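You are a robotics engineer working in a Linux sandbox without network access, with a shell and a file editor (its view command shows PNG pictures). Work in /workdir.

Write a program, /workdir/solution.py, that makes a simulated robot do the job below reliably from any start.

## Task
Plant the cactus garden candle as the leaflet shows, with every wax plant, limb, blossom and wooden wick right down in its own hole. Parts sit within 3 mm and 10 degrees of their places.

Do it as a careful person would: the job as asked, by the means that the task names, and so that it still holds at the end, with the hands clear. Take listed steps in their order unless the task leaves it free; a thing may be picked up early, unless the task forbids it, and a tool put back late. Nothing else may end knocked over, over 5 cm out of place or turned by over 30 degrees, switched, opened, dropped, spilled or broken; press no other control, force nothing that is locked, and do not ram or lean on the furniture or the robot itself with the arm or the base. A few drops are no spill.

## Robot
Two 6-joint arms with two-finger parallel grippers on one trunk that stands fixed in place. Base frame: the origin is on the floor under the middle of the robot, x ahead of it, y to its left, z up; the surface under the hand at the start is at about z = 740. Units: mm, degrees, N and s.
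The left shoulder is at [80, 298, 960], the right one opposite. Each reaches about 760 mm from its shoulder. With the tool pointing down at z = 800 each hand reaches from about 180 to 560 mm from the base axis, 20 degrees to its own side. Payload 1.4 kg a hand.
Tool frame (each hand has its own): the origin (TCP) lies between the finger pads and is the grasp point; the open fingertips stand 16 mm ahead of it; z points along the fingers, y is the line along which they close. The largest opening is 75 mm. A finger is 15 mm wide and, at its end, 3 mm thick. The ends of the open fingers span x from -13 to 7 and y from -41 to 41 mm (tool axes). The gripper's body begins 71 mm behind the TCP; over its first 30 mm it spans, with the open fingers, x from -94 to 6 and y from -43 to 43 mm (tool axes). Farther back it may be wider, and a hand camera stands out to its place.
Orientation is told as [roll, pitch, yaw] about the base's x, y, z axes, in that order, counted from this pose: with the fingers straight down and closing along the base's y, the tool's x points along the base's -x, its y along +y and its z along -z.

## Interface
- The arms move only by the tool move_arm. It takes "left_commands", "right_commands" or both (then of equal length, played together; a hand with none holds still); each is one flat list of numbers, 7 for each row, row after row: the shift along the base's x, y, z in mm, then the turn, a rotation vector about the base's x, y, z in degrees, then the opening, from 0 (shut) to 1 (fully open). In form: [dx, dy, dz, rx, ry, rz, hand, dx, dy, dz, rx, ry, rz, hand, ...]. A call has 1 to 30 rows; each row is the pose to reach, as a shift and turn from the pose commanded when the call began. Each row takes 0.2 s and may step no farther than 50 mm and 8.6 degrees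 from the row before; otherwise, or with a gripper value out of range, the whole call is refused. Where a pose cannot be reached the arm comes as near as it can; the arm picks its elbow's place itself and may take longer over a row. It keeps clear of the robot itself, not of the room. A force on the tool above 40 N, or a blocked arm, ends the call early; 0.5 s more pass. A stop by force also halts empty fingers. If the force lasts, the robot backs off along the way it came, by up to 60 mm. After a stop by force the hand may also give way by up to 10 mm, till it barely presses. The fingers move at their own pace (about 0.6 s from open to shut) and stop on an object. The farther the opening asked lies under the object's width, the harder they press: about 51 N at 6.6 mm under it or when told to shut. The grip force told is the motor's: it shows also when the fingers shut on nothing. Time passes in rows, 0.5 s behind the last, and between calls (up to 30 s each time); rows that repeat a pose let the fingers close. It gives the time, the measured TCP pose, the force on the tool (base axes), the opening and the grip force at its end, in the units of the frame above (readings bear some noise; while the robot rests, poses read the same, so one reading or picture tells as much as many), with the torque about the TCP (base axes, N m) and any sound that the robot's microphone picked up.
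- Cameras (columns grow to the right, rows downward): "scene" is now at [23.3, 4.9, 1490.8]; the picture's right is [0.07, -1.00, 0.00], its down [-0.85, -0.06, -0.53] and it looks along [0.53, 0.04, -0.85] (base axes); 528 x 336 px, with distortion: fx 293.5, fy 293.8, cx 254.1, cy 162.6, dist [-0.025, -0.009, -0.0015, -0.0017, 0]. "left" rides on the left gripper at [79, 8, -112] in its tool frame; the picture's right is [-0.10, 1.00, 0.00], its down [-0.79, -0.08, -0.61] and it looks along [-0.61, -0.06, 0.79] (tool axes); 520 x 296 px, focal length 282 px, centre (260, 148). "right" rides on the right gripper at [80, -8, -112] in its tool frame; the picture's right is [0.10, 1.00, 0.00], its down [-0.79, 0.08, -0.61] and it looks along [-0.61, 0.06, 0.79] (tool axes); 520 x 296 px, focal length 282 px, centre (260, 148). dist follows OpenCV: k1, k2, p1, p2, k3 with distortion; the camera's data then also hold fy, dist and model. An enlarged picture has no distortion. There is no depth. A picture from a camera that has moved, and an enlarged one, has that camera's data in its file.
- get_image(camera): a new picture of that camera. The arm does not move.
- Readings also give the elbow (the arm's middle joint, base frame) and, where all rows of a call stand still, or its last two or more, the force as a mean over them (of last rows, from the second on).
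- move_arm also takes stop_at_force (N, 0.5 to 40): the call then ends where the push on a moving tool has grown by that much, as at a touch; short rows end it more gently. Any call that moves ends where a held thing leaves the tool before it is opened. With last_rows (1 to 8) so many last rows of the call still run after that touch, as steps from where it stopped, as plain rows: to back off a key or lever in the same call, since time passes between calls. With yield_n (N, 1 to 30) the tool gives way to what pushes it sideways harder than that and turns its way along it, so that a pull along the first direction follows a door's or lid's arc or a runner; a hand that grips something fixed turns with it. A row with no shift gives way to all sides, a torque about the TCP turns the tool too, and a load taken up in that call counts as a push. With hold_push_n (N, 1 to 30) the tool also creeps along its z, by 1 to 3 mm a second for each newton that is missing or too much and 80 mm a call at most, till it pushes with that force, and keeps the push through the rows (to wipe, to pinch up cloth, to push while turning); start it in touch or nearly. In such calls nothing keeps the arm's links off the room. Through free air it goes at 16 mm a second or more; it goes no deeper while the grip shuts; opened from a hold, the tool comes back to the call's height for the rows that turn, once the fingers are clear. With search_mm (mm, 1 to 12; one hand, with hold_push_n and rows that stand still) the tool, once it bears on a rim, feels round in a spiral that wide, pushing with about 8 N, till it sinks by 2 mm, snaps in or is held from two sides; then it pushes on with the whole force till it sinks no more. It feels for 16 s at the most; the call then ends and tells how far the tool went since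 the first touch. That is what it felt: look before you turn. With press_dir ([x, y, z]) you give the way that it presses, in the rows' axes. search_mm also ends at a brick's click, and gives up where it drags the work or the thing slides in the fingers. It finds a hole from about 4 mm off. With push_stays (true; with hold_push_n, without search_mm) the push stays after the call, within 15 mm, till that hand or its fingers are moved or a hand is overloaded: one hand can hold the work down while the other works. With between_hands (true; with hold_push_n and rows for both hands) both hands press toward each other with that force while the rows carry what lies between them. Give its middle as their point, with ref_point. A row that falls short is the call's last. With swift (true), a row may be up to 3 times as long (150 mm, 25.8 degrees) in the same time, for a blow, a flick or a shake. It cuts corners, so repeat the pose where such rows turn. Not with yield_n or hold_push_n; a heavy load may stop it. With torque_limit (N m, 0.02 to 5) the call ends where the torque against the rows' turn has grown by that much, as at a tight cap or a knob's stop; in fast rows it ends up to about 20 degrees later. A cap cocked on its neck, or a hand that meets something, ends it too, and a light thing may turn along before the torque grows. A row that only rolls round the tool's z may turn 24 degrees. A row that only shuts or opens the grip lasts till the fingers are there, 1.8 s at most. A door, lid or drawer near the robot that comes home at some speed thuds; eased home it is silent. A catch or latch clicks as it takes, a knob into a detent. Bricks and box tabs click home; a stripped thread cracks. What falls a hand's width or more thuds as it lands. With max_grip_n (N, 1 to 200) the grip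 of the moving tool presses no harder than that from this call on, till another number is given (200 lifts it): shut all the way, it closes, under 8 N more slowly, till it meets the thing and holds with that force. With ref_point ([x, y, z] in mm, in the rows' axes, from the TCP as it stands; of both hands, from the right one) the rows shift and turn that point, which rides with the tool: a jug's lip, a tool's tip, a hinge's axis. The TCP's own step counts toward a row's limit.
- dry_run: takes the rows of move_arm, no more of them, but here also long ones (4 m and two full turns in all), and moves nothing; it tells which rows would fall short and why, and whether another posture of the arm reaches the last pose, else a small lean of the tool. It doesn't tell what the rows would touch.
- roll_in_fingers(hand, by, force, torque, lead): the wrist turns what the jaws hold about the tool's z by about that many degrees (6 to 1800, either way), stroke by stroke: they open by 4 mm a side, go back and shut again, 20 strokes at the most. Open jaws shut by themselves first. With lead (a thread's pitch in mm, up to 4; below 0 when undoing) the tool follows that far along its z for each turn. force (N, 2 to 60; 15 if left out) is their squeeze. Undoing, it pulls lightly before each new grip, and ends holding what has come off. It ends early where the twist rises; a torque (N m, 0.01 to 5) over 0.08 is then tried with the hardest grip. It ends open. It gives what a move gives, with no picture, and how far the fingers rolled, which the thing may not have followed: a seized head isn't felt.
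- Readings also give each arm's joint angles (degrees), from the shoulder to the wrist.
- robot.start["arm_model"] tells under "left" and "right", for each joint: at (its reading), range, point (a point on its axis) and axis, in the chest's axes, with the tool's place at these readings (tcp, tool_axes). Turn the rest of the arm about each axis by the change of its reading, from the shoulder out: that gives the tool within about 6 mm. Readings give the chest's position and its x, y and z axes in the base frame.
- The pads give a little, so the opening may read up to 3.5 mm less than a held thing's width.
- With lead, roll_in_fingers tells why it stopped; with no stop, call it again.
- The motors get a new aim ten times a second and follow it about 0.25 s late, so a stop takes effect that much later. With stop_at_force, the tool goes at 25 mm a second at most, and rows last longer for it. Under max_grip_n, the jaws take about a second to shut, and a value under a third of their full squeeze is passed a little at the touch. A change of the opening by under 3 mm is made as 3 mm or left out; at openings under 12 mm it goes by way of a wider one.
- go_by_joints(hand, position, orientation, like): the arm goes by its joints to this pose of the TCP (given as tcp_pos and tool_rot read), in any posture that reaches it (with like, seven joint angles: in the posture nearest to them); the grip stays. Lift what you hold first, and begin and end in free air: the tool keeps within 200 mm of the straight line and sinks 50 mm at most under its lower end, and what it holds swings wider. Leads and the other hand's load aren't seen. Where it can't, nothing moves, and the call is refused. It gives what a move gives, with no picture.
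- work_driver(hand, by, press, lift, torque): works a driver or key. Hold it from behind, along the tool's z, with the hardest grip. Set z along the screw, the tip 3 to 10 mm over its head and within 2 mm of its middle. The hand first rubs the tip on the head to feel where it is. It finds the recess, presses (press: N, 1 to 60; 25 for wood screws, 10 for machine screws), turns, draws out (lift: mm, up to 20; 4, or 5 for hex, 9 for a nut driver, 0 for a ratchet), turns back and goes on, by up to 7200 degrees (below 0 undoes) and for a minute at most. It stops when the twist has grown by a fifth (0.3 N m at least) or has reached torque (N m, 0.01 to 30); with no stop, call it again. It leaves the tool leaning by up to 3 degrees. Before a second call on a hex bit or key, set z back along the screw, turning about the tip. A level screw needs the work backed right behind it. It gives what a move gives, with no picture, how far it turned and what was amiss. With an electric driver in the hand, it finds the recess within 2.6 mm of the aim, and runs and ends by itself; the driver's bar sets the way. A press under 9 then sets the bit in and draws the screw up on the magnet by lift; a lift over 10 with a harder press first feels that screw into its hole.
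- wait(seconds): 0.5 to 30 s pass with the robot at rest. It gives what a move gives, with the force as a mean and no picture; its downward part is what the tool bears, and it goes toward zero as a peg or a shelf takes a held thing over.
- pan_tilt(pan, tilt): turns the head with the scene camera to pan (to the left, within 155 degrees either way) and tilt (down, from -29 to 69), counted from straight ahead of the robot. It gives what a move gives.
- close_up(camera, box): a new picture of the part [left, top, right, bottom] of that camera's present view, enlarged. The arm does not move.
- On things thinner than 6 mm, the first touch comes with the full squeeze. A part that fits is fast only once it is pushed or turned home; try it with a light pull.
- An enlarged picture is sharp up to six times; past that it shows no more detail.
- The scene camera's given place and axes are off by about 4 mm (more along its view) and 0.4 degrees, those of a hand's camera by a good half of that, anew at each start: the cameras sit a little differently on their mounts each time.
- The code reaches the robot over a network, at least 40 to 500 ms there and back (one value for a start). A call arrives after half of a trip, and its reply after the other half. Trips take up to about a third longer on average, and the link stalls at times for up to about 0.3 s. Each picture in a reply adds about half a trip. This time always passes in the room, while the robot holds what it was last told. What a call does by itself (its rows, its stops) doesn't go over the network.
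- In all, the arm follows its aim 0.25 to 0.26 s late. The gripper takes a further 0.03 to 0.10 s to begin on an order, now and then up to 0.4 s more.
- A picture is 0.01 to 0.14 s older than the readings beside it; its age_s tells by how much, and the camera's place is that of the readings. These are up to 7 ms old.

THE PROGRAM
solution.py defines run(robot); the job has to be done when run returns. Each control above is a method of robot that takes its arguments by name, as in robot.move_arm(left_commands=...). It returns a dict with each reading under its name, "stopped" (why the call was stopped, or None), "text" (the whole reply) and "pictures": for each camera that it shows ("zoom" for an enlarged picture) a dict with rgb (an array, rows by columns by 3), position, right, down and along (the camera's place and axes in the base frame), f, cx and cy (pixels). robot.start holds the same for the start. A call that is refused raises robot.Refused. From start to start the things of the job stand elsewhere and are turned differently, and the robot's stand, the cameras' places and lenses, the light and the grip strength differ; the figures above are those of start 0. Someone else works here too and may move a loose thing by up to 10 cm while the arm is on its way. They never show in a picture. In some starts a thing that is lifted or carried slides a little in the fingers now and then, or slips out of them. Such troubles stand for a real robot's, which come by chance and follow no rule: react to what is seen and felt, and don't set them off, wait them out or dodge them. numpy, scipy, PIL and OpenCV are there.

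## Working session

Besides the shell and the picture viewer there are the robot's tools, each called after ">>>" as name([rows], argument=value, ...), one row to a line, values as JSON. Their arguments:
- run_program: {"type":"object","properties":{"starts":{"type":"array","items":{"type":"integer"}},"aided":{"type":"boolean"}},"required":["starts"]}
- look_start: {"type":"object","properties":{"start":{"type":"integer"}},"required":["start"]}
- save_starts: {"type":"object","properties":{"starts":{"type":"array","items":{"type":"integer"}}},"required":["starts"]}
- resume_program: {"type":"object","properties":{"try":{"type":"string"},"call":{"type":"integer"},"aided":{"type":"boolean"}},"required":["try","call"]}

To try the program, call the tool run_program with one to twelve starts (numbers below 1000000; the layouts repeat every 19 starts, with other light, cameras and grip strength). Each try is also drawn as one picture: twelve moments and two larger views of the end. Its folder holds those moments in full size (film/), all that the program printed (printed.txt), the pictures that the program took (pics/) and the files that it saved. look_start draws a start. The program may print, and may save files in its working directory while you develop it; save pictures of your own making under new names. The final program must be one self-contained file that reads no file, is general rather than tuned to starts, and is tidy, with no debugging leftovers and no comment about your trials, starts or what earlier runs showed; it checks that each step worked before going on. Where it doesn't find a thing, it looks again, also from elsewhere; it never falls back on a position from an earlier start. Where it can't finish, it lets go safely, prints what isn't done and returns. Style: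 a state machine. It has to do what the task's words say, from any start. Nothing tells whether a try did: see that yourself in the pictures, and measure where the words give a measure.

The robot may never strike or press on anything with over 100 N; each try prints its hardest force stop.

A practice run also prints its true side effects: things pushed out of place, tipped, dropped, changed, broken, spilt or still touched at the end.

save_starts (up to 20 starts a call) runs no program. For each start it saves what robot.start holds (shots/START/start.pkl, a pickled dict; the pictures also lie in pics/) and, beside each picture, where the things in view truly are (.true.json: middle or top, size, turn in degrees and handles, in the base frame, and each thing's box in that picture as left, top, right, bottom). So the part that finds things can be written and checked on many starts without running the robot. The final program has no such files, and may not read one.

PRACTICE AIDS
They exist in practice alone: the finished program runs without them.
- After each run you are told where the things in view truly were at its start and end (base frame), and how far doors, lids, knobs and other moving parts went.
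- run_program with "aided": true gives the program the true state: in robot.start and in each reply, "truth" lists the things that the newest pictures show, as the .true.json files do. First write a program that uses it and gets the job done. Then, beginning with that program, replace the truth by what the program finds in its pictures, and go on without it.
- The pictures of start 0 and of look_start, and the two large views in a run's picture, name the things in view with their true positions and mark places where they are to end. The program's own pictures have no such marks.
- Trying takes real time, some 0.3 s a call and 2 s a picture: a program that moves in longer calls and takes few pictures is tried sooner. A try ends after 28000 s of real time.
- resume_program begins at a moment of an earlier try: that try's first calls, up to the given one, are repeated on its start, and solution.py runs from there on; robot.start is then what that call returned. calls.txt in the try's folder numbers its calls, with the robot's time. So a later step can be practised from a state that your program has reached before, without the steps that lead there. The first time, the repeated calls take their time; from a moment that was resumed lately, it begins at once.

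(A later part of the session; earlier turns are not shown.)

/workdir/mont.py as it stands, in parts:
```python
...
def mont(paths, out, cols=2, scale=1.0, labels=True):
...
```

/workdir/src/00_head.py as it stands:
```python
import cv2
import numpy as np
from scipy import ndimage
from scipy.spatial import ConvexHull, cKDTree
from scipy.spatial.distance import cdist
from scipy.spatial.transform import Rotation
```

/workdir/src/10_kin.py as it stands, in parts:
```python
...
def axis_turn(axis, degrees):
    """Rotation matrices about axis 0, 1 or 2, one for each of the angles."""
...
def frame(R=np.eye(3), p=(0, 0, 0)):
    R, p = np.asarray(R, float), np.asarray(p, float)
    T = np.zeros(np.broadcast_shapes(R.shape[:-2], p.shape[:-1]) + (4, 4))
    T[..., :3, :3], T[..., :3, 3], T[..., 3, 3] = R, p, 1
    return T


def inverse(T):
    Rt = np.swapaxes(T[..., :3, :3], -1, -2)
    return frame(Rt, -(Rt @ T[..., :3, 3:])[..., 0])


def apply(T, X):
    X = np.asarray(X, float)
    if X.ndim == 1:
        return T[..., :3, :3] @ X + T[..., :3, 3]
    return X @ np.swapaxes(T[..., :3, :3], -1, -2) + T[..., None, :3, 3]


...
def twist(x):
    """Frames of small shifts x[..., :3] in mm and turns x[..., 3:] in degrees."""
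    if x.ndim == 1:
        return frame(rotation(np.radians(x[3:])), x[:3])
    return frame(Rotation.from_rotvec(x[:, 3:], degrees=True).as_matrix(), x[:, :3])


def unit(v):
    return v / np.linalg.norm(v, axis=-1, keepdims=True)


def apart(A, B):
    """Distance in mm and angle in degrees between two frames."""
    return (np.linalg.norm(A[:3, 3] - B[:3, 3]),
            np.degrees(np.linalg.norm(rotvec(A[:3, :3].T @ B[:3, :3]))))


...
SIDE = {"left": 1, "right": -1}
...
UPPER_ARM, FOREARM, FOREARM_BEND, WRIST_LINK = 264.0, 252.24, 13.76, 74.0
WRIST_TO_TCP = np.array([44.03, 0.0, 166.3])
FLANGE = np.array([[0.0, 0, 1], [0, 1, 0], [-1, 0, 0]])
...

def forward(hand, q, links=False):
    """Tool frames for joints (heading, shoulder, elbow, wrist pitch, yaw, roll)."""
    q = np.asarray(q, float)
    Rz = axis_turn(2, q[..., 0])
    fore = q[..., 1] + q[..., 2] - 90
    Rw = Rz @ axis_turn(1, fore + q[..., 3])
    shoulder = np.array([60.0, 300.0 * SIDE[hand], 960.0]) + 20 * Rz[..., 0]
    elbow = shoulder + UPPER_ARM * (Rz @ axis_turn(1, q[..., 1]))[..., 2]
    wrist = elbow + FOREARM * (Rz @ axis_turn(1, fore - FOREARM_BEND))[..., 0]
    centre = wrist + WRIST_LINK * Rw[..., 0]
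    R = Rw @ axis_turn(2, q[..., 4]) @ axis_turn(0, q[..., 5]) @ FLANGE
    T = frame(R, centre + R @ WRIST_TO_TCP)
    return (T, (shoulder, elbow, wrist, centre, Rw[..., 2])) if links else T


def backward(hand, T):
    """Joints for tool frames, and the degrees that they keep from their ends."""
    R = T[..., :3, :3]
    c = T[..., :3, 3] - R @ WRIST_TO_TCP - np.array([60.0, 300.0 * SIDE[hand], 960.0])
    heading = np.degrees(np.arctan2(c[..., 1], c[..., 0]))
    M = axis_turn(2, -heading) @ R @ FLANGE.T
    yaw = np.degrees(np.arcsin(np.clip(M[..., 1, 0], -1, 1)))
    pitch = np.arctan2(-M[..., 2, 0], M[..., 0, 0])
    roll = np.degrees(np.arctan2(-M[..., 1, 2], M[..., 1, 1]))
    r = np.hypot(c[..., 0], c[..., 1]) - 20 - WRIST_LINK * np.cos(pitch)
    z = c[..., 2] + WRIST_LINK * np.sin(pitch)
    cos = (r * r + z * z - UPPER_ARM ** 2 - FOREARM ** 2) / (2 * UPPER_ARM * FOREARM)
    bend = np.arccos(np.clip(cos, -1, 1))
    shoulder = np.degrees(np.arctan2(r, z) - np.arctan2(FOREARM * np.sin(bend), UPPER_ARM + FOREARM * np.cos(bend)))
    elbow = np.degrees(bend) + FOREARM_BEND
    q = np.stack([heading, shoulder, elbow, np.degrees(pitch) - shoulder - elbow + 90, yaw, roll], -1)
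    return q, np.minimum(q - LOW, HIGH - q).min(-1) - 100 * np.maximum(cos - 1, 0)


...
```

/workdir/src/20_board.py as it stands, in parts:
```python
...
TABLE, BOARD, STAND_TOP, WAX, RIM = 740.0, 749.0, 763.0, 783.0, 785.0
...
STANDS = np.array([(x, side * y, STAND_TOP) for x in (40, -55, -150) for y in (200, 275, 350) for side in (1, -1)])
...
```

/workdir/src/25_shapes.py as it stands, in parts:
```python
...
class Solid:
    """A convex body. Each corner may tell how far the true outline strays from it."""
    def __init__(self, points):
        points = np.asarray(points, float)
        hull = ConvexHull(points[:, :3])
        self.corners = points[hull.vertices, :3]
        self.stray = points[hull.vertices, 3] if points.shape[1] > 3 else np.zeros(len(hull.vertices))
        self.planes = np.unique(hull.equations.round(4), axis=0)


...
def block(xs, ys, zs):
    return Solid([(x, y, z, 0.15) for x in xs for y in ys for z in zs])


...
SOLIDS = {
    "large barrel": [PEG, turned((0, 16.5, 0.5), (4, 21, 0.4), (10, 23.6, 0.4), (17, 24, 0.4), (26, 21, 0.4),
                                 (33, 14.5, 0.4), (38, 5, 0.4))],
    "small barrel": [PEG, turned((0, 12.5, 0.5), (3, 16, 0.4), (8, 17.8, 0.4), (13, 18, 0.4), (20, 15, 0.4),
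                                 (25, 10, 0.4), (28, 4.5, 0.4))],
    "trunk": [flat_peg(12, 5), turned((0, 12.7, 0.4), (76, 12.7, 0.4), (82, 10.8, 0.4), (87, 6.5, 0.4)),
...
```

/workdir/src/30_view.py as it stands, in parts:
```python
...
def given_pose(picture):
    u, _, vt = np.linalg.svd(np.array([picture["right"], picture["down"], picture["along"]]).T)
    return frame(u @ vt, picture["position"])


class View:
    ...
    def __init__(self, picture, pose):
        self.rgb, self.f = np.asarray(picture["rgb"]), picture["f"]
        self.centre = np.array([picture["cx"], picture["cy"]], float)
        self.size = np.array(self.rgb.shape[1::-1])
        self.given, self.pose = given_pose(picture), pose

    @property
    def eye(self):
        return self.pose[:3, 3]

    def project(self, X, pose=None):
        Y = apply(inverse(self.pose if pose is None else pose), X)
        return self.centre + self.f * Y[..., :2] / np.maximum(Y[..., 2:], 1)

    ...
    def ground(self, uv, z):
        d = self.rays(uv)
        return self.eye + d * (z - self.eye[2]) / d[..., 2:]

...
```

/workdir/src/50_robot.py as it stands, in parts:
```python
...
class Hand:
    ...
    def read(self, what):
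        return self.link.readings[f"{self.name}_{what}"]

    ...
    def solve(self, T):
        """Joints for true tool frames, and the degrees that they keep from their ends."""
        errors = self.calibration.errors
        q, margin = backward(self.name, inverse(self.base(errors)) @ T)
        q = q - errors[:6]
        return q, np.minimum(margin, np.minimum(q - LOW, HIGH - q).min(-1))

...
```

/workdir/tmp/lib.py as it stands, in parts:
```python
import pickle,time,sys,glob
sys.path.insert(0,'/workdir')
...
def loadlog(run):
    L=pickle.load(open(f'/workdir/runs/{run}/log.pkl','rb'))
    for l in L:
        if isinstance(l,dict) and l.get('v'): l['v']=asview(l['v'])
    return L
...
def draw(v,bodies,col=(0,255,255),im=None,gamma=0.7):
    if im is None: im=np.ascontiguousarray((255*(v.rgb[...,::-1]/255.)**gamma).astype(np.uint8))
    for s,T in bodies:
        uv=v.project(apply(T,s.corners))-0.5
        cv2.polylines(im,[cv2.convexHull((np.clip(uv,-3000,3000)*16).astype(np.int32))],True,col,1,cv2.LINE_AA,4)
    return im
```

View /workdir/tmp/a.png

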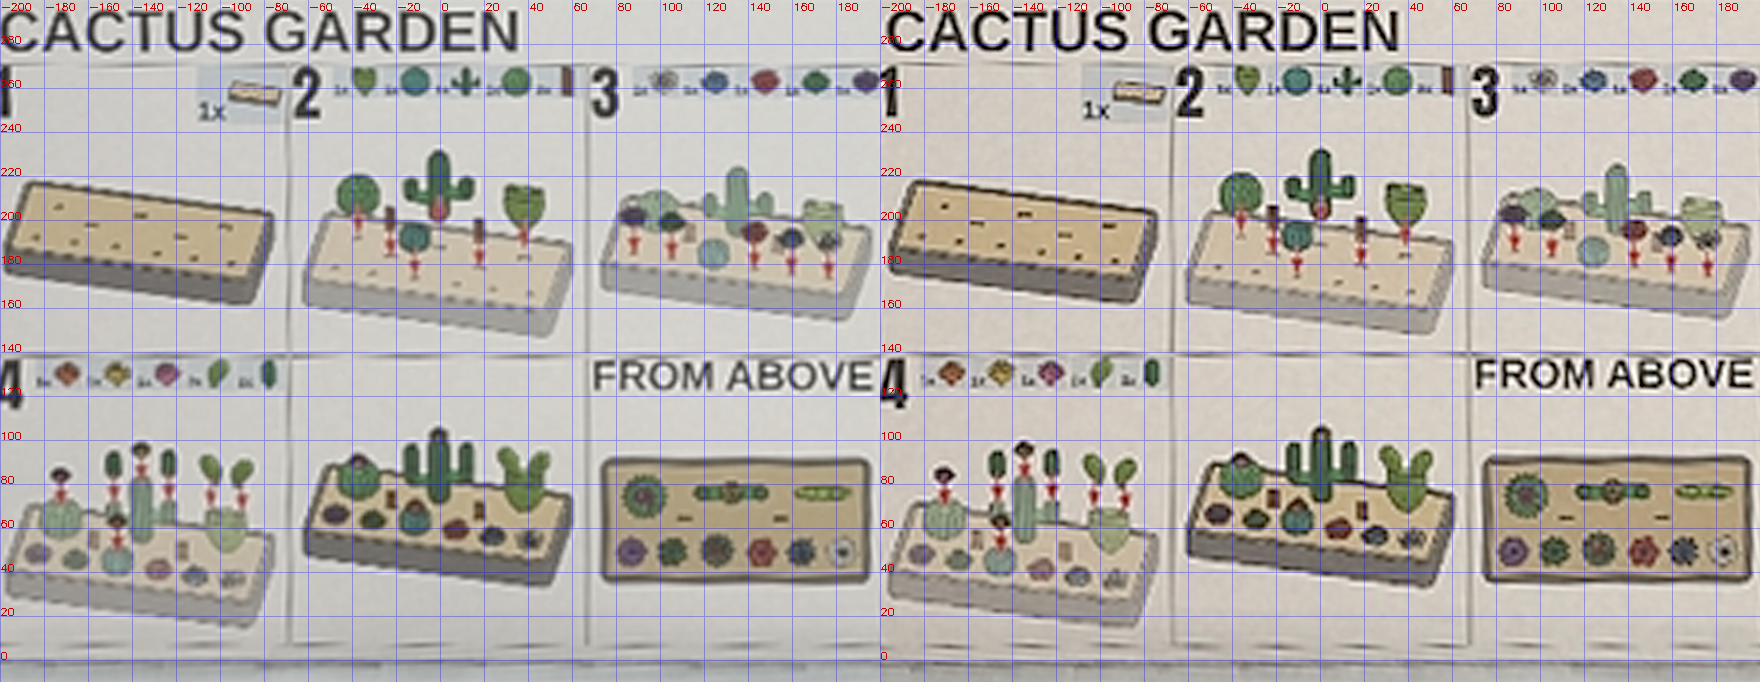

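```bash
cd /workdir && python3 - <<'E'
import re
s=open('src/10_kin.py').read()
old=s[s.index('def forward'):s.index('def backward')]
new='''def links(hand, q):
    """Frames of the upper arm, forearm, wrist and tool for joints (heading, shoulder, elbow, pitch, yaw, roll)."""
    q = np.asarray(q, float)
    Rz = axis_turn(2, q[..., 0])
    fore = q[..., 1] + q[..., 2] - 90
    Ru, Rf, Rw = (Rz @ axis_turn(1, angle) for angle in (q[..., 1], fore - FOREARM_BEND, fore + q[..., 3]))
    shoulder = np.array([60.0, 300.0 * SIDE[hand], 960.0]) + 20 * Rz[..., 0]
    elbow = shoulder + UPPER_ARM * Ru[..., 2]
    wrist = elbow + FOREARM * Rf[..., 0]
    R = Rw @ axis_turn(2, q[..., 4]) @ axis_turn(0, q[..., 5]) @ FLANGE
    tcp = wrist + WRIST_LINK * Rw[..., 0] + R @ WRIST_TO_TCP
    return frame(Ru, shoulder), frame(Rf, elbow), frame(Rw, wrist), frame(R, tcp)


def forward(hand, q):
    return links(hand, q)[-1]


'''
open('src/10_kin.py','w').write(s.replace(old,new))
E
cat > src/26_gripper.py <<'E'


# ------------------------------------------------------ the robot's outline
# A body is a list of solids with their frames.
def loft(*sections):
    """A solid through rectangles, each given as z, its two x and its two y."""
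    return Solid([(x, y, z, 0.15) for z, xs, ys in sections for x in xs for y in ys])


def finger(side):
    """The pieces of one finger in the tool's frame, with the gripper shut."""
    rows = [(16, (-4, 5.5), (0, 2)), (14, (-6.5, 6.7), (0, 2.4)), (-10, (-28, 6.7), (0.6, 6.8)),
            (-35, (-52, 6.7), (2.5, 15)), (-58, (-92, 6.7), (4, 26)), (-71, (-92, 6.7), (4, 26))]
    rows = [(z, xs, side * np.array(ys)) for z, xs, ys in rows]
    return [loft(*rows[:3]), loft(*rows[2:4]), loft(*rows[3:])]


def housing(side):
    """The gripper's case, its motor, and the camera on its stalk."""
    camera = frame(axis_turn(1, -37.6) @ axis_turn(2, 6 * side), [79.5, 8 * side, -112])
    stalk = (8 * side - 6, 8 * side + 6)
    return [block((-94, 6), (-43, 43), (-101, -71)), loft((-100, (-80, -8), (-36, 36)), (-205, (-80, -8), (-36, 36))),
            Solid(apply(camera, block((-12, 12), (-12, 12), (-23, 1)).corners)), block((-10, 85), stalk, (-130, -105))]


FINGERS = {side: finger(side) for side in (1, -1)}
HOUSING = {hand: housing(side) for hand, side in SIDE.items()}
LINKS = [block((-50, 50), (-48, 48), (-50, 310)), block((-60, 280), (-38, 38), (-40, 65)),
         block((-30, 112), (-38, 38), (-38, 92))]


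def gripper(hand, tool, opening):
    return ([(solid, tool @ frame(p=[0, side * opening / 2, 0])) for side in FINGERS for solid in FINGERS[side]]
            + [(solid, tool) for solid in HOUSING[hand]])
E
python3 - <<'E'
exec(open('tmp/lib.py').read())
L=loadlog('015_start9')
ims=[draw(l['v'],gripper('left',l['tool'],40)+list(zip(LINKS,l['base']@np.array(links('left',l['q']+l['e'][:6]))))) for l in L if l['tag']=='grip'][1::2]
mont(ims,'tmp/a.png',2,1.4)
E
```

```text
(no output)
```

View /workdir/tmp/a.png

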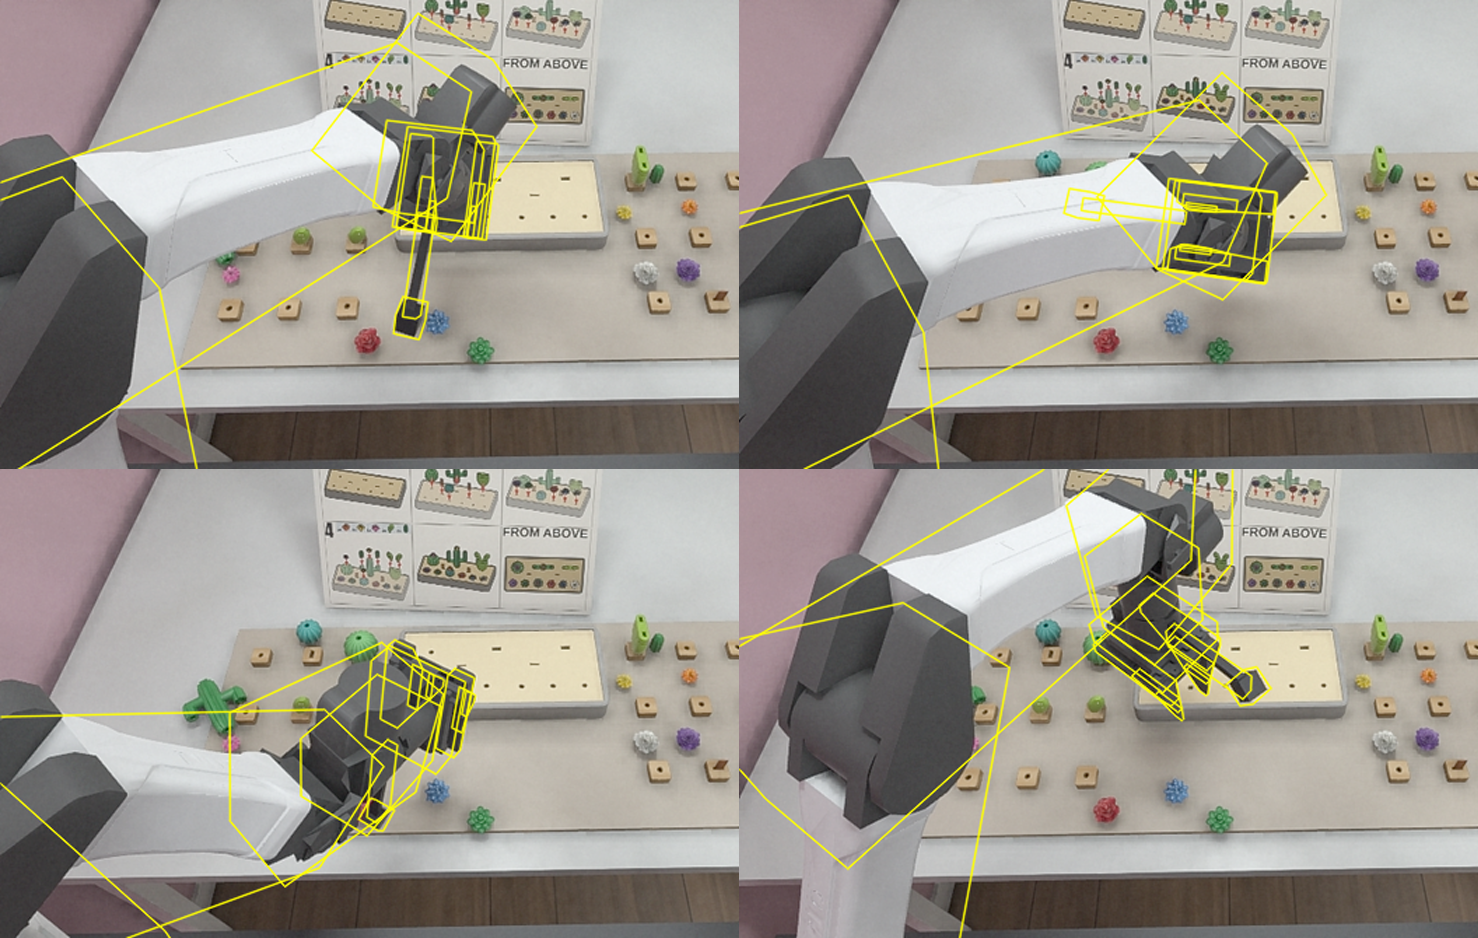

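```bash
cd /workdir && python3 - <<'E'
s=open('src/26_gripper.py').read()
s=s.replace('''LINKS = [block((-50, 50), (-48, 48), (-50, 310)), block((-60, 280), (-38, 38), (-40, 65)),
         block((-30, 112), (-38, 38), (-38, 92))]''','''LINKS = [block((-45, 45), (-42, 42), (-50, 305)),
         loft((-38, (-45, 275), (-35, 35)), (35, (-55, 275), (-35, 35)), (80, (-30, 70), (-40, 40))),
         block((-30, 108), (-34, 34), (-34, 86))]''')
open('src/26_gripper.py','w').write(s)
E
cat > src/28_terrain.py <<'E'


# ------------------------------------------------------ heights and spacing
GRID_CORNER, GRID_SHAPE = np.array([-330, -660]), (660, 1320)
WALLS = 628.0
MARGINS = 1.5 ** np.arange(10)
TIERS = 4
FIXTURES = ([block((-222.5, 102.5), (-405, 405), (TABLE, BOARD))]
            + [block((x - 13, x + 13), (y - 13, y + 13), (BOARD, STAND_TOP)) for x, y, _ in STANDS]
            + [block((-57.5, 57.5), (-135, 135), (BOARD, WAX))]
            + [block((s * 53, s * 57.5), (-135, 135), (BOARD, RIM)) for s in (1, -1)]
            + [block((-57.5, 57.5), (s * 130.5, s * 135), (BOARD, RIM)) for s in (1, -1)])


def cells(X):
    i, j = (np.clip((X[..., k] - GRID_CORNER[k]).astype(np.int32), 0, GRID_SHAPE[k] - 1) for k in (0, 1))
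    return i * GRID_SHAPE[1] + j


def raise_ground(heights, body):
    """A copy of a map of millimetres over the table, with the top of a body added."""
    heights = heights.copy()
    for solid, pose in body:
        corners = apply(pose, solid.corners)[:, :2] - GRID_CORNER
        low, high = (np.clip(v, 0, GRID_SHAPE).astype(int) for v in (corners.min(0) - 1, corners.max(0) + 2))
        window = np.s_[low[0]:high[0], low[1]:high[1]]
        planes = solid.planes @ inverse(pose)
        upward = planes[:, 2] >= 0
        xy = np.moveaxis(np.mgrid[window], 0, -1) + GRID_CORNER + 0.5
        z = (0.2 - xy @ planes[:, :2].T - planes[:, 3]) / (planes[:, 2] + np.where(upward, 1e-4, -1e-4))
        top, bottom = z[..., upward].min(-1), z[..., ~upward].max(-1)
        heights[window] = np.maximum(heights[window], np.clip(np.where(top >= bottom, top - TABLE, 0), 0, 255).round())
    return heights


GROUND = raise_ground(np.zeros(GRID_SHAPE, np.uint8), [(solid, np.eye(4)) for solid in FIXTURES])


def ground_at(X, heights=GROUND):
    return TABLE + heights.ravel()[cells(X)]


def gaps(X, solid, pose):
    """About how far the points lie outside a solid."""
    planes = (solid.planes @ inverse(pose)).astype(np.float32)
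    return (planes[:, :3] @ X.reshape(-1, 3).T.astype(np.float32) + planes[:, 3:]).max(0).reshape(X.shape[:-1])


def hidden(X, eye, heights=GROUND, body=()):
    """Which points the ground or a body hides from an eye."""
    ray = np.asarray(eye) - X
    way = X[..., None, :] + unit(ray)[..., None, :] * np.arange(2, 110, 3.0)[:, None]
    found = (way[..., 2] < ground_at(way, heights) - 0.5).any(-1)
    for solid, pose in body:
        planes = solid.planes @ inverse(pose)
        slope = ray @ planes[:, :3].T + 1e-9
        share = -(X @ planes[:, :3].T + planes[:, 3]) / slope
        found |= np.where(slope < 0, share, 0).max(-1).clip(0) < np.where(slope > 0, share, 1).min(-1).clip(None, 1)
    return found


class Cloud:
    """Points on the skin of some solids, each with the number of the margin that it needs at the least."""

    def __init__(self, solids, spacing, margin):
        shares = np.array([(a, b, 12 - a - b) for a in range(13) for b in range(13 - a)]) / 12
        X = np.vstack([solid.corners for solid in solids] + [(shares @ solid.faces).reshape(-1, 3) for solid in solids])
        tree, covered, kept = cKDTree(X), np.zeros(len(X), bool), []
        for k, radius in enumerate(spacing(X) + np.zeros(len(X))):
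            if not covered[k]:
                kept.append(k)
                covered[tree.query_ball_point(X[k], radius)] = True
        self.points = X[kept]
        self.needs = np.rint(np.log(margin(self.points) + np.zeros(len(kept))) / np.log(MARGINS[1])).astype(int).clip(0, 6)


def from_tips(X):
    return np.hypot(np.maximum(np.abs(X[:, 0]) - 6, 0), 16 - X[:, 2])


def gripper_cloud(solids):
    return Cloud(solids, lambda X: 2.9 + 0.15 * from_tips(X), lambda X: 0.8 + 0.04 * from_tips(X))


FINGER_CLOUDS = {side: gripper_cloud(solids) for side, solids in FINGERS.items()}
HOUSING_CLOUDS = {hand: gripper_cloud(solids) for hand, solids in HOUSING.items()}
LINK_CLOUDS = [Cloud([solid], lambda X: 45, lambda X: 8) for solid in LINKS]
PART_CLOUDS = {kind: Cloud(solids, lambda X: 5, lambda X: 1.5) for kind, solids in SOLIDS.items()}


def gripper_points(hand, opening):
    """Points of the gripper in the tool's frame, and the margins that they need."""
    points = [cloud.points + [0, side * opening / 2, 0] for side, cloud in FINGER_CLOUDS.items()]
    clouds = [*FINGER_CLOUDS.values(), HOUSING_CLOUDS[hand]]
    return np.vstack(points + [HOUSING_CLOUDS[hand].points]), np.concatenate([cloud.needs for cloud in clouds])


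def room_from(X, needs, body):
    """For each set of points, how many tiers of margin it keeps from a body: 0 is too near."""
    least = np.full(len(X), np.inf)
    middle = X[:, ::8].mean(1)
    reach = np.linalg.norm(X[:1] - middle[:1, None], axis=-1).max(initial=0) + 60
    for solid, pose in body:
        near = (least >= 1) & (gaps(middle, solid, pose) < reach)
        if near.any():
            least[near] = np.minimum(least[near], (gaps(X[near], solid, pose) / MARGINS[needs]).min(1))
    return np.searchsorted(MARGINS[:TIERS], least, side="right")


class Terrain:
    """What a hand has to keep clear of: a map of heights, the walls, and one more body."""

    def __init__(self, heights, body):
        self.heights, self.body, self.levels = heights, body, []
        grown, done = heights, 0
        for margin in MARGINS:
            more = int(round(margin)) - done
            offsets = np.arange(-more, more + 1)
            grown, done = cv2.dilate(grown, (np.hypot(offsets, offsets[:, None]) < more + 0.5).astype(np.uint8)), done + more
            self.levels.append(grown.ravel())
        self.levels = np.concatenate(self.levels)

    def room(self, X, needs):
        """For each set of points, how many tiers of margin it keeps: 0 is too near."""
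        tiers, index = np.zeros(len(X), int), cells(X) + needs.astype(np.int32) * self.heights.size
        alive = np.flatnonzero((np.abs(X[..., 1]) < WALLS).all(1))
        for tier in range(TIERS):
            floor = self.levels[index[alive] + tier * self.heights.size] + (TABLE + MARGINS[needs + tier])
            alive = alive[(X[alive, :, 2] >= floor).all(1)]
            tiers[alive] += 1
        tiers[tiers > 0] = np.minimum(tiers[tiers > 0], room_from(X[tiers > 0], needs, self.body))
        return tiers
E
cat > src/35_fit.py <<'E'


# ------------------------------------------------- finding a part's outline
# Each colour as its hue, the half width of that, and its least strength.
COLOURS = {"blue": (137, 35, 0.14), "purple": (55, 20, 0.28), "pink": (26, 15, 0.4), "red": (0, 17, 0.5),
           "brown": (-38, 13, 0.56), "orange": (-55, 14, 0.72), "yellow": (-80, 11, 0.72), "lime": (-101, 14, 0.5),
           "green": (-135, 24, 0.33), "teal": (-174, 22, 0.28)}


def alike(a, b):
    """Whether two colours may be taken for each other."""
    if a not in COLOURS or b not in COLOURS:
        return a == b
    return abs((COLOURS[a][0] - COLOURS[b][0] + 180) % 360 - 180) < COLOURS[a][1] + COLOURS[b][1]


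def disc(radius):
    offsets = np.arange(-int(radius), int(radius) + 1)
    return (np.hypot(offsets, offsets[:, None]) <= radius + 0.3).astype(np.uint8)


def morph(mask, operation, radius):
    return cv2.morphologyEx(mask.astype(np.uint8), operation, disc(radius)) > 0


def coloured(view, colour, narrow=1.0):
    hue, width, strength = COLOURS[colour]
    return (np.abs(np.angle(view.chroma * np.exp(-1j * np.radians(hue)), deg=True)) < narrow * width) & (np.abs(view.chroma) > strength)


def leafy(view, scale):
    """Pale places that are full of edges of all directions."""
    sigma = max(0.25 * scale, 0.8)
    grey = np.log(cv2.GaussianBlur(view.rgb.mean(2).astype(np.float32), (0, 0), sigma) + 8)
    slope = np.hypot(cv2.Sobel(grey, -1, 1, 0), cv2.Sobel(grey, -1, 0, 1))
    edges = slope > max(3.5 * np.percentile(slope, 35), 0.28 * sigma / scale ** 0.5 / 1.4)
    pale = np.abs(view.chroma - (0.05 - 0.08j)) < 0.19
    filled = ndimage.binary_fill_holes(morph(edges & pale, cv2.MORPH_CLOSE, 1.3 * scale)) & pale
    return morph(morph(filled, cv2.MORPH_OPEN, 2.2 * scale + 1), cv2.MORPH_ERODE, sigma)


def silhouette(view, body, grow=0.0):
    """The pixels that a body covers if it is grown by some millimetres."""
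    mask = np.zeros(view.size[::-1], np.uint8)
    for solid, pose in body:
        X = apply(pose, solid.corners)
        depth = (X - view.eye) @ view.pose[:3, 2]
        if depth.max() > 20:
            ahead, behind = depth > 15, depth <= 15
            share = (depth[ahead, None] - 15) / (depth[ahead, None] - depth[behind])
            cuts = X[ahead, None] + share[..., None] * (X[behind] - X[ahead, None])
            uv = view.project(np.vstack([X[ahead], cuts.reshape(-1, 3)])) - 0.5
            hull = cv2.convexHull((16 * uv.clip(-20000, 20000)).astype(np.int32))
            cv2.fillConvexPoly(mask, hull, 1, shift=4)
            if grow:
                cv2.polylines(mask, [hull], True, 1, int(min(2 * grow * view.f / max(depth.mean(), 100), 200)) + 1, shift=4)
    return mask > 0


def sample(image, uv):
    return cv2.remap(image, uv[None].astype(np.float32) - 0.5, None, cv2.INTER_LINEAR, borderMode=cv2.BORDER_REPLICATE)[0]


def distance_to(mask):
    return np.minimum(cv2.distanceTransform((~mask).astype(np.uint8), cv2.DIST_L2, 5), 1000)


class Sight:
    """What a picture tells of a part: pixels that are `inside` it, pixels that are `outside`, and neither."""

    def __init__(self, view, inside, outside):
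        self.view, self.inside, self.outside = view, inside, outside
        inner = distance_to(outside)
        depth = cv2.GaussianBlur(np.where(outside, distance_to(~outside) - 0.5, 0.5 - inner), (0, 0), 0.7)
        smooth = cv2.GaussianBlur(depth, (0, 0), 2)
        self.fields = np.dstack([depth, cv2.Sobel(smooth, -1, 1, 0), cv2.Sobel(smooth, -1, 0, 1), distance_to(inside)])
        self.rim = np.argwhere(inside & ~morph(inside, cv2.MORPH_ERODE, 1))[:, ::-1] + 0.5

    def outline(self, solids, pose):
        """The edges of each solid's outline: both ends in space and in the picture, normals, strays and first numbers."""
        ends, strays, firsts = [], [], [0]
        for solid in solids:
            X = apply(pose, solid.corners)
            order = cv2.convexHull(self.view.project(X).astype(np.float32), returnPoints=False)[:, 0]
            pairs = np.c_[order, np.roll(order, -1)]
            ends.append(X[pairs])
            strays.append(solid.stray[pairs].mean(1))
            firsts.append(firsts[-1] + len(order))
        X = np.vstack(ends)
        uv = self.view.project(X)
        along = uv[:, 1] - uv[:, 0] + 1e-9
        return X, uv, unit(along[:, ::-1] * [1, -1]), np.concatenate(strays), np.array(firsts)

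    def compare(self, solids, pose, shift, reach):
        """Points of the outline that lie on outside pixels, and points of the rim that the solids leave bare.

        Gives their places, the ways in the picture that mend them, their misses in
        millimetres, their strays, the lengths that they stand for, and which are of the rim.
        """
        view = self.view
        X, uv, normals, strays, firsts = self.outline(solids, pose)
        scale = view.scale(X[:, 0].mean(0))
        uv = uv + shift * scale
        offsets, along = (normals * uv[:, 0]).sum(1), uv[:, 1] - uv[:, 0]
        lengths = np.linalg.norm(along, axis=1) / scale + 1e-9
        at = np.arange(0.6, lengths.sum(), 1.2)
        edge = np.searchsorted(lengths.cumsum(), at)
        share = (1 - (lengths.cumsum()[edge] - at) / lengths[edge])[:, None]
        points, pixels = X[edge, 0] + share * (X[edge, 1] - X[edge, 0]), uv[edge, 0] + share * along[edge]
        bare = np.maximum.reduceat(pixels @ normals.T - offsets, firsts[:-1], axis=1).min(1) > -0.1 * scale
        seen = bare & ((pixels > 1) & (pixels < view.size - 1)).all(1)
        seen[seen] = ~hidden(points[seen], view.eye)
        fields = sample(self.fields, np.vstack([pixels[seen], [(0, 0)]]))[:-1]
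        self.depths, self.bareness, self.strays = fields[:, 0] / scale, fields[:, 3] / scale, strays[edge[seen]] + 0.8 / scale
        out = fields[:, 0] > 0

        rim = self.rim[((self.rim > uv.min((0, 1)) - reach * scale) & (self.rim < uv.max((0, 1)) + reach * scale)).all(1)]
        stride = max(int(scale), 1, len(rim) // 400)
        rim = rim[::stride]
        beyond = rim @ normals.T - offsets + 0.5
        nearest = np.maximum.reduceat(beyond, firsts[:-1], axis=1).argmin(1)
        owner = np.searchsorted(firsts, np.arange(len(X)), side="right") - 1
        side = np.where(owner == nearest[:, None], beyond, -np.inf).argmax(1)
        miss = beyond[np.arange(len(rim)), side] / scale
        left = (miss > 0) & (miss < reach)
        rim, side, miss = rim[left], side[left], miss[left]
        share = (((rim - uv[side, 0]) * along[side]).sum(1) / (lengths[side] * scale) ** 2).clip(0, 1)[:, None]
        self.spill = (miss > 1 + 2 * strays[side] + 1 / scale).sum() * stride / scale
        counts = [out.sum(), len(rim)]
        return (np.vstack([points[seen][out], X[side, 0] + share * (X[side, 1] - X[side, 0])]),
                np.vstack([-unit(fields[out, 1:3] + 1e-9), normals[side]]), np.r_[self.depths[out], miss],
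                np.r_[self.strays[out], strays[side] + 0.8 / scale],
                np.repeat([1.2, stride / scale], counts), np.repeat([False, True], counts))


class Fit:
    """The pose of some solids that suits the sights best, near a guess.

    The guess holds within `spread`: millimetres along, and degrees about, the axes of the frame `about`.
    `agree` and `clash` are the shares of the outline that lie on a seen edge and on plain background.
    """

    def __init__(self, solids, sights, guess, about, spread, reach=6.0):
        slack = np.concatenate([spread] + [[sight.view.slack] * 2 for sight in sights])
        x, local = np.zeros(len(slack)), inverse(about) @ guess
        for blur in reach * np.array([1, 1, 0.7, 0.7, 0.5, 0.5, 0.3, 0.3, 0.2, 0.1, 0.1, 0.05, 0, 0, 0, 0]):
            pivot = about @ twist(x[:6])
            H, g = np.diag(slack ** -2.0), -x / slack ** 2
            for k, sight in enumerate(sights):
                view, own = sight.view, slice(6 + 2 * k, 8 + 2 * k)
                X, way, miss, stray, length, of_rim = sight.compare(solids, pivot @ local, x[own], 4 + 2 * blur)
                slant = (way * (view.project(X) - view.centre)).sum(1) / view.f
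                push = np.c_[way, -slant] @ view.pose[:3, :3].T
                J = np.zeros((len(X), len(x)))
                J[:, :3], J[:, own] = push @ about[:3, :3], way
                J[:, 3:6] = np.radians(np.cross(X - pivot[:3, 3], push)) @ about[:3, :3]
                trust = 1 / (1 + (miss / (2.5 * stray + 0.5 * blur)) ** 2)
                weight = length / 4 / (stray + 0.1 * blur) ** 2 * np.where(of_rim, trust ** 2, trust)
                H, g = H + J.T @ (J * weight[:, None]), g + J.T @ (miss * weight)
            x = x + np.linalg.solve(H + np.diag(0.02 * H.diagonal() + 0.03), g)
        self.pose = about @ twist(x[:6]) @ local
        self.doubt = np.linalg.inv(H)[:6, :6]
        for k, sight in enumerate(sights):
            sight.compare(solids, self.pose, x[6 + 2 * k:8 + 2 * k], 6)
        depths, bareness, strays = (np.concatenate([getattr(sight, name) for sight in sights])
                                    for name in ("depths", "bareness", "strays"))
        allowed, count = 0.4 + 1.6 * strays, len(depths) + 10
        self.agree = ((np.abs(depths) < allowed) & (bareness < allowed)).sum() / count
        self.clash = (depths > allowed + 0.5).sum() / count
        self.spill = sum(sight.spill for sight in sights) / 1.2 / count
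        self.merit = self.agree - 2.5 * self.clash - 0.5 * min(self.spill, 0.4)
E
python3 - <<'E'
s=open('/workdir/src/25_shapes.py').read()
s=s.replace("        self.planes = np.unique(hull.equations.round(4), axis=0)\n","        self.faces = points[hull.simplices, :3]\n        self.planes = np.unique(hull.equations.round(4), axis=0)\n")
open('/workdir/src/25_shapes.py','w').write(s)
s=open('/workdir/src/30_view.py').read()
s=s.replace('''        self.given, self.pose = given_pose(picture), pose

''','''        self.given, self.pose, self.slack = given_pose(picture), pose, 1.0

    @cached_property
    def chroma(self):
        """Colour apart from brightness: red over green as the real part, blue over green as the imaginary one."""
        logs = np.log(cv2.GaussianBlur(self.rgb.astype(np.float32), (0, 0), 0.8) + 4)
        return logs[..., 0] - logs[..., 1] + 1j * (logs[..., 2] - logs[..., 1])

''')
open('/workdir/src/30_view.py','w').write(s)
s=open('/workdir/src/00_head.py').read()
s="from functools import cached_property\n\n"+s
open('/workdir/src/00_head.py','w').write(s)
E
cat >> tmp/lib.py <<'E'
KIND={'large barrel cactus':('large barrel','green'),'small barrel cactus':('small barrel','teal'),'tall cactus trunk':('trunk','green'),'large cactus pad':('large pad','lime'),'small cactus pad':('small pad','lime'),'wooden wick':('wick','brown'),'cactus arm':('arm','green'),
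 'purple rosette':('leafy rosette','purple'),'white rosette':('leafy rosette','white'),'green rosette':('plump rosette','green'),'blue rosette':('plump rosette','blue'),'red rosette':('rose','red'),'pink blossom':('blossom','pink'),'yellow blossom':('blossom','yellow'),'orange blossom':('blossom','orange')}
def tint(v,sight,im):
    im=im.copy(); 
    for m,c in ((sight.inside,(255,0,255)),):
        e=m&~morph(m,cv2.MORPH_ERODE,1); im[e]=c
    u=~sight.inside&~sight.outside; im[u]=(im[u]*0.6+np.array([100,0,0])).astype(np.uint8)
    return im
E
cat > tmp/t4.py <<'E'
import time; t=time.time()
exec(open('tmp/lib.py').read()); print('import',time.time()-t, len(gripper_points('left',30)[0]),[len(c.points) for c in LINK_CLOUDS],{k:len(c.points) for k,c in PART_CLOUDS.items()})
t=time.time(); Terrain(GROUND,[]); print(time.time()-t)
for run in ('014_start17','014_start4'):
    L=loadlog(run); print([(l['tag'],l['t']['name'],l['t']['tilt']) for l in L][:12])
E
python3 tmp/t4.py
```

```text
import 0.8631563186645508 278 [46, 43, 31] {'large barrel': 201, 'small barrel': 115, 'trunk': 324, 'large pad': 172, 'small pad': 52, 'wick': 18, 'arm': 63, 'blossom': 41, 'leafy rosette': 77, 'plump rosette': 71, 'rose': 69}
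0.017455577850341797
[('scene', 'red rosette', 0), ('side', 'red rosette', 0), ('side', 'red rosette', 0), ('side', 'red rosette', 0), ('scene', 'small cactus pad', 0), ('side', 'small cactus pad', 0), ('side', 'small cactus pad', 0), ('side', 'small cactus pad', 0), ('scene', 'large barrel cactus', 32), ('side', 'large barrel cactus', 32), ('side', 'large barrel cactus', 32), ('side', 'large barrel cactus', 32)]
[('scene', 'green rosette', 0), ('side', 'green rosette', 0), ('side', 'green rosette', 0), ('side', 'green rosette', 0), ('scene', 'small cactus pad', 0), ('side', 'small cactus pad', 0), ('side', 'small cactus pad', 0), ('side', 'small cactus pad', 0), ('scene', 'large barrel cactus', 0), ('side', 'large barrel cactus', 0), ('side', 'large barrel cactus', 0), ('side', 'large barrel cactus', 0)]
```

```bash
cd /workdir && cat >> src/35_fit.py <<'E'


def rest_height(kind, pose):
    """How far a part has to rise so that it rests on the ground."""
    X = apply(pose, PART_CLOUDS[kind].points)
    return np.percentile(ground_at(X) - X[:, 2], 99)


def guesses(kind, sight, blob, count):
    """Poses, unlike each other, in which a part covers much of a blob in the sight and little else."""
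    view, (rows, cols) = sight.view, np.nonzero(blob)
    spot = view.ground([cols.mean(), rows.mean()], BOARD + 15)
    shrink = min(0.6 / view.scale(spot), 1.0)
    slopes = (view.project(spot + np.eye(3)) - view.project(spot)) * shrink
    corners = [solid.corners - MIDDLES[kind] for solid in SOLIDS[kind]]
    half = int(np.linalg.norm(np.vstack(corners), axis=1).max() * np.linalg.norm(slopes, 2)) + 2
    corner = np.array([cols.min(), rows.min()]) * shrink - 1.4 * half
    size = (np.array([np.ptp(cols), np.ptp(rows)]) * shrink + 2.8 * half + 2).astype(int)
    worth = cv2.GaussianBlur((blob & sight.inside) - np.float32(1.3) * sight.outside, (0, 0), 0.4 / shrink)
    worth = cv2.warpAffine(worth.astype(np.float32), np.c_[shrink * np.eye(2), 0.5 * shrink - 0.5 - corner], tuple(size))
    found = []
    for R in ATTITUDES[SYMMETRY[kind]]:
        shape = np.zeros((2 * half + 1, 2 * half + 1), np.uint8)
        for X in corners:
            cv2.fillConvexPoly(shape, cv2.convexHull((16 * (0.96 * X @ R.T @ slopes + half)).astype(np.int32)), 1, shift=4)
        _, score, _, at = cv2.minMaxLoc(cv2.matchTemplate(worth, shape.astype(np.float32), cv2.TM_CCORR))
        found.append((score * (1.04 if R[2, 2] > 0.99 else 1), (np.add(at, half + 0.5) + corner) / shrink, R))
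    poses = []
    for _, uv, R in sorted(found, key=lambda entry: -entry[0]):
        if all(unlike(kind, R, pose[:3, :3]) > 40 for pose in poses):
            heights = np.arange(TABLE, RIM + 60, 2.0)
            tries = frame(R, view.ground(uv, heights[:, None]) - R @ MIDDLES[kind])
            poses.append(next((pose for pose in tries if rest_height(kind, pose) < 2), tries[-1]))
        if len(poses) == count:
            break
    return poses
E
cat >> src/25_shapes.py <<'E'
MIDDLES = {kind: np.array([0, 0, max(solid.corners[:, 2].max() for solid in solids) / 2 - 3]) for kind, solids in SOLIDS.items()}
# In how many turns about its axis a part looks the same; a round one counts 36.
SYMMETRY = {kind: 36 for kind in SOLIDS} | {"trunk": 1, "small pad": 1, "large pad": 2, "wick": 2}
SPINS = {count: frame(axis_turn(2, np.arange(count) * 360 / count)) for count in (1, 2, 36)}


def attitudes(spins):
    """Turns of a part in steps of about 30 degrees, with so many degrees of spin about its axis."""
    return [axis_turn(2, heading) @ axis_turn(1, tilt) @ axis_turn(2, spin)
            for tilt, headings in ((0, 1), (30, 8), (50, 12), (90, 16), (135, 10), (180, 1))
            for heading in np.arange(headings) * 360 / headings for spin in range(0, spins, 30)]


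ATTITUDES = {1: attitudes(360), 2: attitudes(180), 36: attitudes(1)}


def unlike(kind, A, B):
    """Degrees between two turns of a part, as far as they can be told apart."""
    traces = np.einsum("ij,nji->n", A.T @ B, SPINS[SYMMETRY[kind]][:, :3, :3])
    cos = A[:, 2] @ B[:, 2] if SYMMETRY[kind] > 2 else (traces.max() - 1) / 2
    return np.degrees(np.arccos(np.clip(cos, -1, 1)))
E
cat > tmp/t4.py <<'E'
exec(open('tmp/lib.py').read())
def sight(v,colour,X):
    inside=leafy(v,v.scale(X)) if colour=='white' else coloured(v,colour)
    outside=~inside&(v.rgb.max(2)>30)
    return Sight(v,inside,outside)
RES=[]
for run in ('014_start17','014_start4'):
    L=loadlog(run); groups=[]
    for l in L:
        if l['tag']=='scene': groups.append([])
        groups[-1].append(l)
    for g in groups:
        t=g[0]['t']; kind,col=KIND[t['name']]; X=g[0]['X']
        for l in g: l['v'].slack=0.7
        t0=time.time(); S=[sight(l['v'],col,X) for l in g]; t1=time.time()
        blob=S[0].inside&silhouette(S[0].view,[(block(*[(x-s/2,x+s/2) for x,s in zip(X,[max(t['size'])]*3)]),np.eye(4))])
        if not blob.any(): print('none',t['name']); continue
        G=guesses(kind,S[0],blob,4); t2=time.time()
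        F=[Fit(SOLIDS[kind],S,p,p@frame(p=MIDDLES[kind]),[10,10,10,20,20,20],8) for p in G]; t3=time.time()
        f=max(F,key=lambda f:f.merit); C=apply(f.pose,np.vstack([s.corners for s in SOLIDS[kind]]))
        print(f"{t['name']:20s} tilt {t['tilt']:3d} {np.degrees(np.arccos(f.pose[2,2])):5.1f} foot/top {t['foot_top_z']} {C[:,2].min():.1f} {C[:,2].max():.1f} dxy",f.pose[:2,3]-X[:2],'merits',np.array([a.merit for a in F]),f'{f.agree:.2f} {f.clash:.2f} {f.spill:.2f}  t {t1-t0:.2f} {t2-t1:.2f} {t3-t2:.2f}')
        RES.append((t,kind,S,f,X))
pickle.dump([(t,kind,[(dict(s.view.__dict__),s.inside,s.outside) for s in S],f.pose,X) for t,kind,S,f,X in RES],open('tmp/fits.pkl','wb'))
def crop(im,v,X,r):
    c=v.project(X); s=v.scale(X); k=130/(r*s)
    return cv2.warpAffine(im,np.array([[k,0,150-k*c[0]],[0,k,150-k*c[1]]]),(300,300),flags=cv2.INTER_LINEAR)
ims=[]
for t,kind,S,f,X in RES:
    if re.search(sys.argv[1],t['name']):
        for s in S: 
            im=crop(draw(s.view,[(b,f.pose) for b in SOLIDS[kind]],im=tint(s.view,s,draw(s.view,[]))),s.view,X,max(t['size'])*0.6); ims.append(im if s.view.size[0]!=520 else im[::-1,::-1])
mont(ims[:24],'tmp/a.png',6,1)
E
sed -i 's/import pickle,time,sys,glob/import pickle,time,sys,glob,re/' tmp/lib.py; python3 tmp/t4.py 'white|blue|wick'
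```

```text
red rosette          tilt   0   2.9 foot/top [740.0, 767.0] 742.4 769.7 dxy [-2.53  1.78] merits [0.94 0.83 0.71 0.66] 0.94 0.00 0.00  t 0.05 0.03 0.23
small cactus pad     tilt   0  46.4 foot/top [754.0, 795.0] 757.0 797.3 dxy [0.24 7.47] merits [ 0.11 -0.52 -0.01 -0.28] 0.66 0.22 0.00  t 0.07 0.20 0.19
large barrel cactus  tilt  32  57.8 foot/top [736.0, 806.0] 750.3 797.5 dxy [-7.05  9.82] merits [-0.28 -0.36 -0.34 -0.38] 0.41 0.25 0.10  t 0.07 0.03 0.22
small cactus pad     tilt   0   6.6 foot/top [754.0, 795.0] 754.8 795.9 dxy [0.46 4.81] merits [ 0.05  0.21  0.48 -0.25] 0.76 0.08 0.16  t 0.07 0.22 0.19
tall cactus trunk    tilt   0  23.5 foot/top [754.0, 850.0] 738.3 830.9 dxy [ -1.7  -13.79] merits [-0.31 -0.55 -0.6  -0.33] 0.18 0.17 0.13  t 0.07 0.24 0.41
none small barrel cactus
pink blossom         tilt 180 179.0 foot/top [749.0, 771.0] 748.3 771.4 dxy [-0.2   0.13] merits [0.9  0.62 0.96 0.81] 0.96 0.00 0.00  t 0.09 0.01 0.22
blue rosette         tilt   0   5.6 foot/top [749.0, 775.0] 747.5 775.0 dxy [0.65 0.45] merits [0.89 0.89 0.89 0.89] 0.89 0.00 0.00  t 0.01 0.01 0.06
green rosette        tilt   0   1.7 foot/top [740.0, 767.0] 740.9 768.1 dxy [-0.11  0.21] merits [0.96 0.88 0.69 0.79] 0.96 0.00 0.00  t 0.06 0.01 0.22
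orange blossom       tilt   0   1.7 foot/top [749.0, 771.0] 748.9 772.0 dxy [0.03 0.15] merits [0.95 0.85 0.7  0.76] 0.95 0.00 0.00  t 0.07 0.01 0.24
cactus arm           tilt   0   1.5 foot/top [749.0, 789.0] 749.0 789.1 dxy [ 1.46 -1.35] merits [ 0.7   0.53 -0.77 -0.86] 0.86 0.06 0.00  t 0.06 0.03 0.22
large cactus pad     tilt   0   1.0 foot/top [754.0, 816.0] 753.0 815.4 dxy [1.9  0.47] merits [ 0.83 -0.85 -0.63 -0.47] 0.88 0.02 0.01  t 0.07 0.20 0.24
yellow blossom       tilt   0   1.1 foot/top [749.0, 771.0] 748.8 771.9 dxy [ 0.03 -0.08] merits [0.96 0.56 0.71 0.64] 0.96 0.00 0.00  t 0.07 0.01 0.22
purple rosette       tilt   0   1.0 foot/top [749.0, 776.0] 750.6 777.2 dxy [-0.18 -1.24] merits [0.96 0.91 0.93 0.9 ] 0.96 0.00 0.00  t 0.07 0.01 0.26
cactus arm           tilt   0   4.9 foot/top [749.0, 789.0] 749.6 790.0 dxy [ 2.54 -0.07] merits [ 0.52 -0.43  0.25 -0.59] 0.80 0.11 0.00  t 0.05 0.02 0.25
white rosette        tilt   0 160.0 foot/top [749.0, 776.0] 754.5 781.5 dxy [-1.49 -4.4 ] merits [0.59 0.68 0.58 0.64] 0.73 0.01 0.05  t 0.14 0.01 0.23
green rosette        tilt   0   0.1 foot/top [749.0, 776.0] 751.9 778.9 dxy [-1.81  0.95] merits [0.95 0.43 0.94 0.91] 0.95 0.00 0.00  t 0.07 0.01 0.24
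small cactus pad     tilt   0   3.6 foot/top [754.0, 795.0] 755.1 797.0 dxy [-0.71  3.75] merits [0.85 0.31 0.62 0.2 ] 0.92 0.00 0.12  t 0.06 0.22 0.21
large barrel cactus  tilt   0  60.6 foot/top [754.0, 801.0] 754.6 802.0 dxy [ -8.37 -14.53] merits [-0.33 -0.06 -0.19 -0.24] 0.49 0.20 0.13  t 0.05 0.03 0.25
blue rosette         tilt   0   1.2 foot/top [749.0, 775.0] 749.7 776.8 dxy [0.25 0.69] merits [0.94 0.72 0.95 0.81] 0.95 0.00 0.01  t 0.05 0.01 0.24
small cactus pad     tilt   0   1.7 foot/top [754.0, 795.0] 754.7 796.0 dxy [-0.03  4.61] merits [0.91 0.61 0.37 0.81] 0.95 0.00 0.08  t 0.05 0.23 0.20
tall cactus trunk    tilt  90  40.9 foot/top [743.0, 786.0] 734.8 813.4 dxy [16.62  7.29] merits [-1.44 -0.84 -0.64 -1.22] 0.24 0.32 0.18  t 0.05 0.29 0.54
red rosette          tilt   0 106.9 foot/top [749.0, 776.0] 749.1 778.4 dxy [ 5.88 -2.9 ] merits [0.27 0.43 0.42 0.42] 0.66 0.07 0.10  t 0.06 0.01 0.24
pink blossom         tilt   0   1.0 foot/top [749.0, 771.0] 748.5 771.6 dxy [ 0.46 -0.34] merits [-0.04  0.07  0.27  0.04] 0.76 0.19 0.00  t 0.07 0.02 0.23
small barrel cactus  tilt   0  43.3 foot/top [740.0, 777.0] 745.1 779.0 dxy [-8.79 -3.6 ] merits [0.22 0.19 0.18 0.13] 0.57 0.13 0.05  t 0.07 0.02 0.22
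cactus arm           tilt   0   0.3 foot/top [749.0, 789.0] 749.6 789.6 dxy [-0.48 -0.88] merits [ 0.97  0.77 -0.62 -0.37] 0.97 0.00 0.00  t 0.07 0.02 0.22
cactus arm           tilt   0   0.3 foot/top [749.0, 789.0] 749.5 789.5 dxy [-0.23  0.13] merits [ 0.97  0.79 -0.41 -0.55] 0.97 0.00 0.00  t 0.07 0.02 0.23
orange blossom       tilt   0   1.7 foot/top [749.0, 771.0] 748.9 772.0 dxy [ 0.06 -0.02] merits [0.96 0.74 0.75 0.96] 0.96 0.00 0.00  t 0.05 0.01 0.25
white rosette        tilt   0  24.3 foot/top [740.0, 767.0] 741.5 768.1 dxy [ 4.18 -0.09] merits [0.58 0.57 0.66 0.61] 0.74 0.00 0.15  t 0.12 0.01 0.25
yellow blossom       tilt   0   0.3 foot/top [749.0, 771.0] 748.6 771.7 dxy [0.13 0.17] merits [0.96 0.92 0.59 0.62] 0.96 0.00 0.00  t 0.05 0.01 0.25
large cactus pad     tilt   0   0.6 foot/top [754.0, 816.0] 752.8 815.1 dxy [1.81 0.47] merits [ 0.67 -0.8  -0.65 -0.43] 0.82 0.06 0.00  t 0.06 0.20 0.26
purple rosette       tilt   0   2.1 foot/top [749.0, 776.0] 749.8 776.5 dxy [-0.09  0.5 ] merits [0.96 0.78 0.94 0.7 ] 0.96 0.00 0.00  t 0.06 0.01 0.25
```

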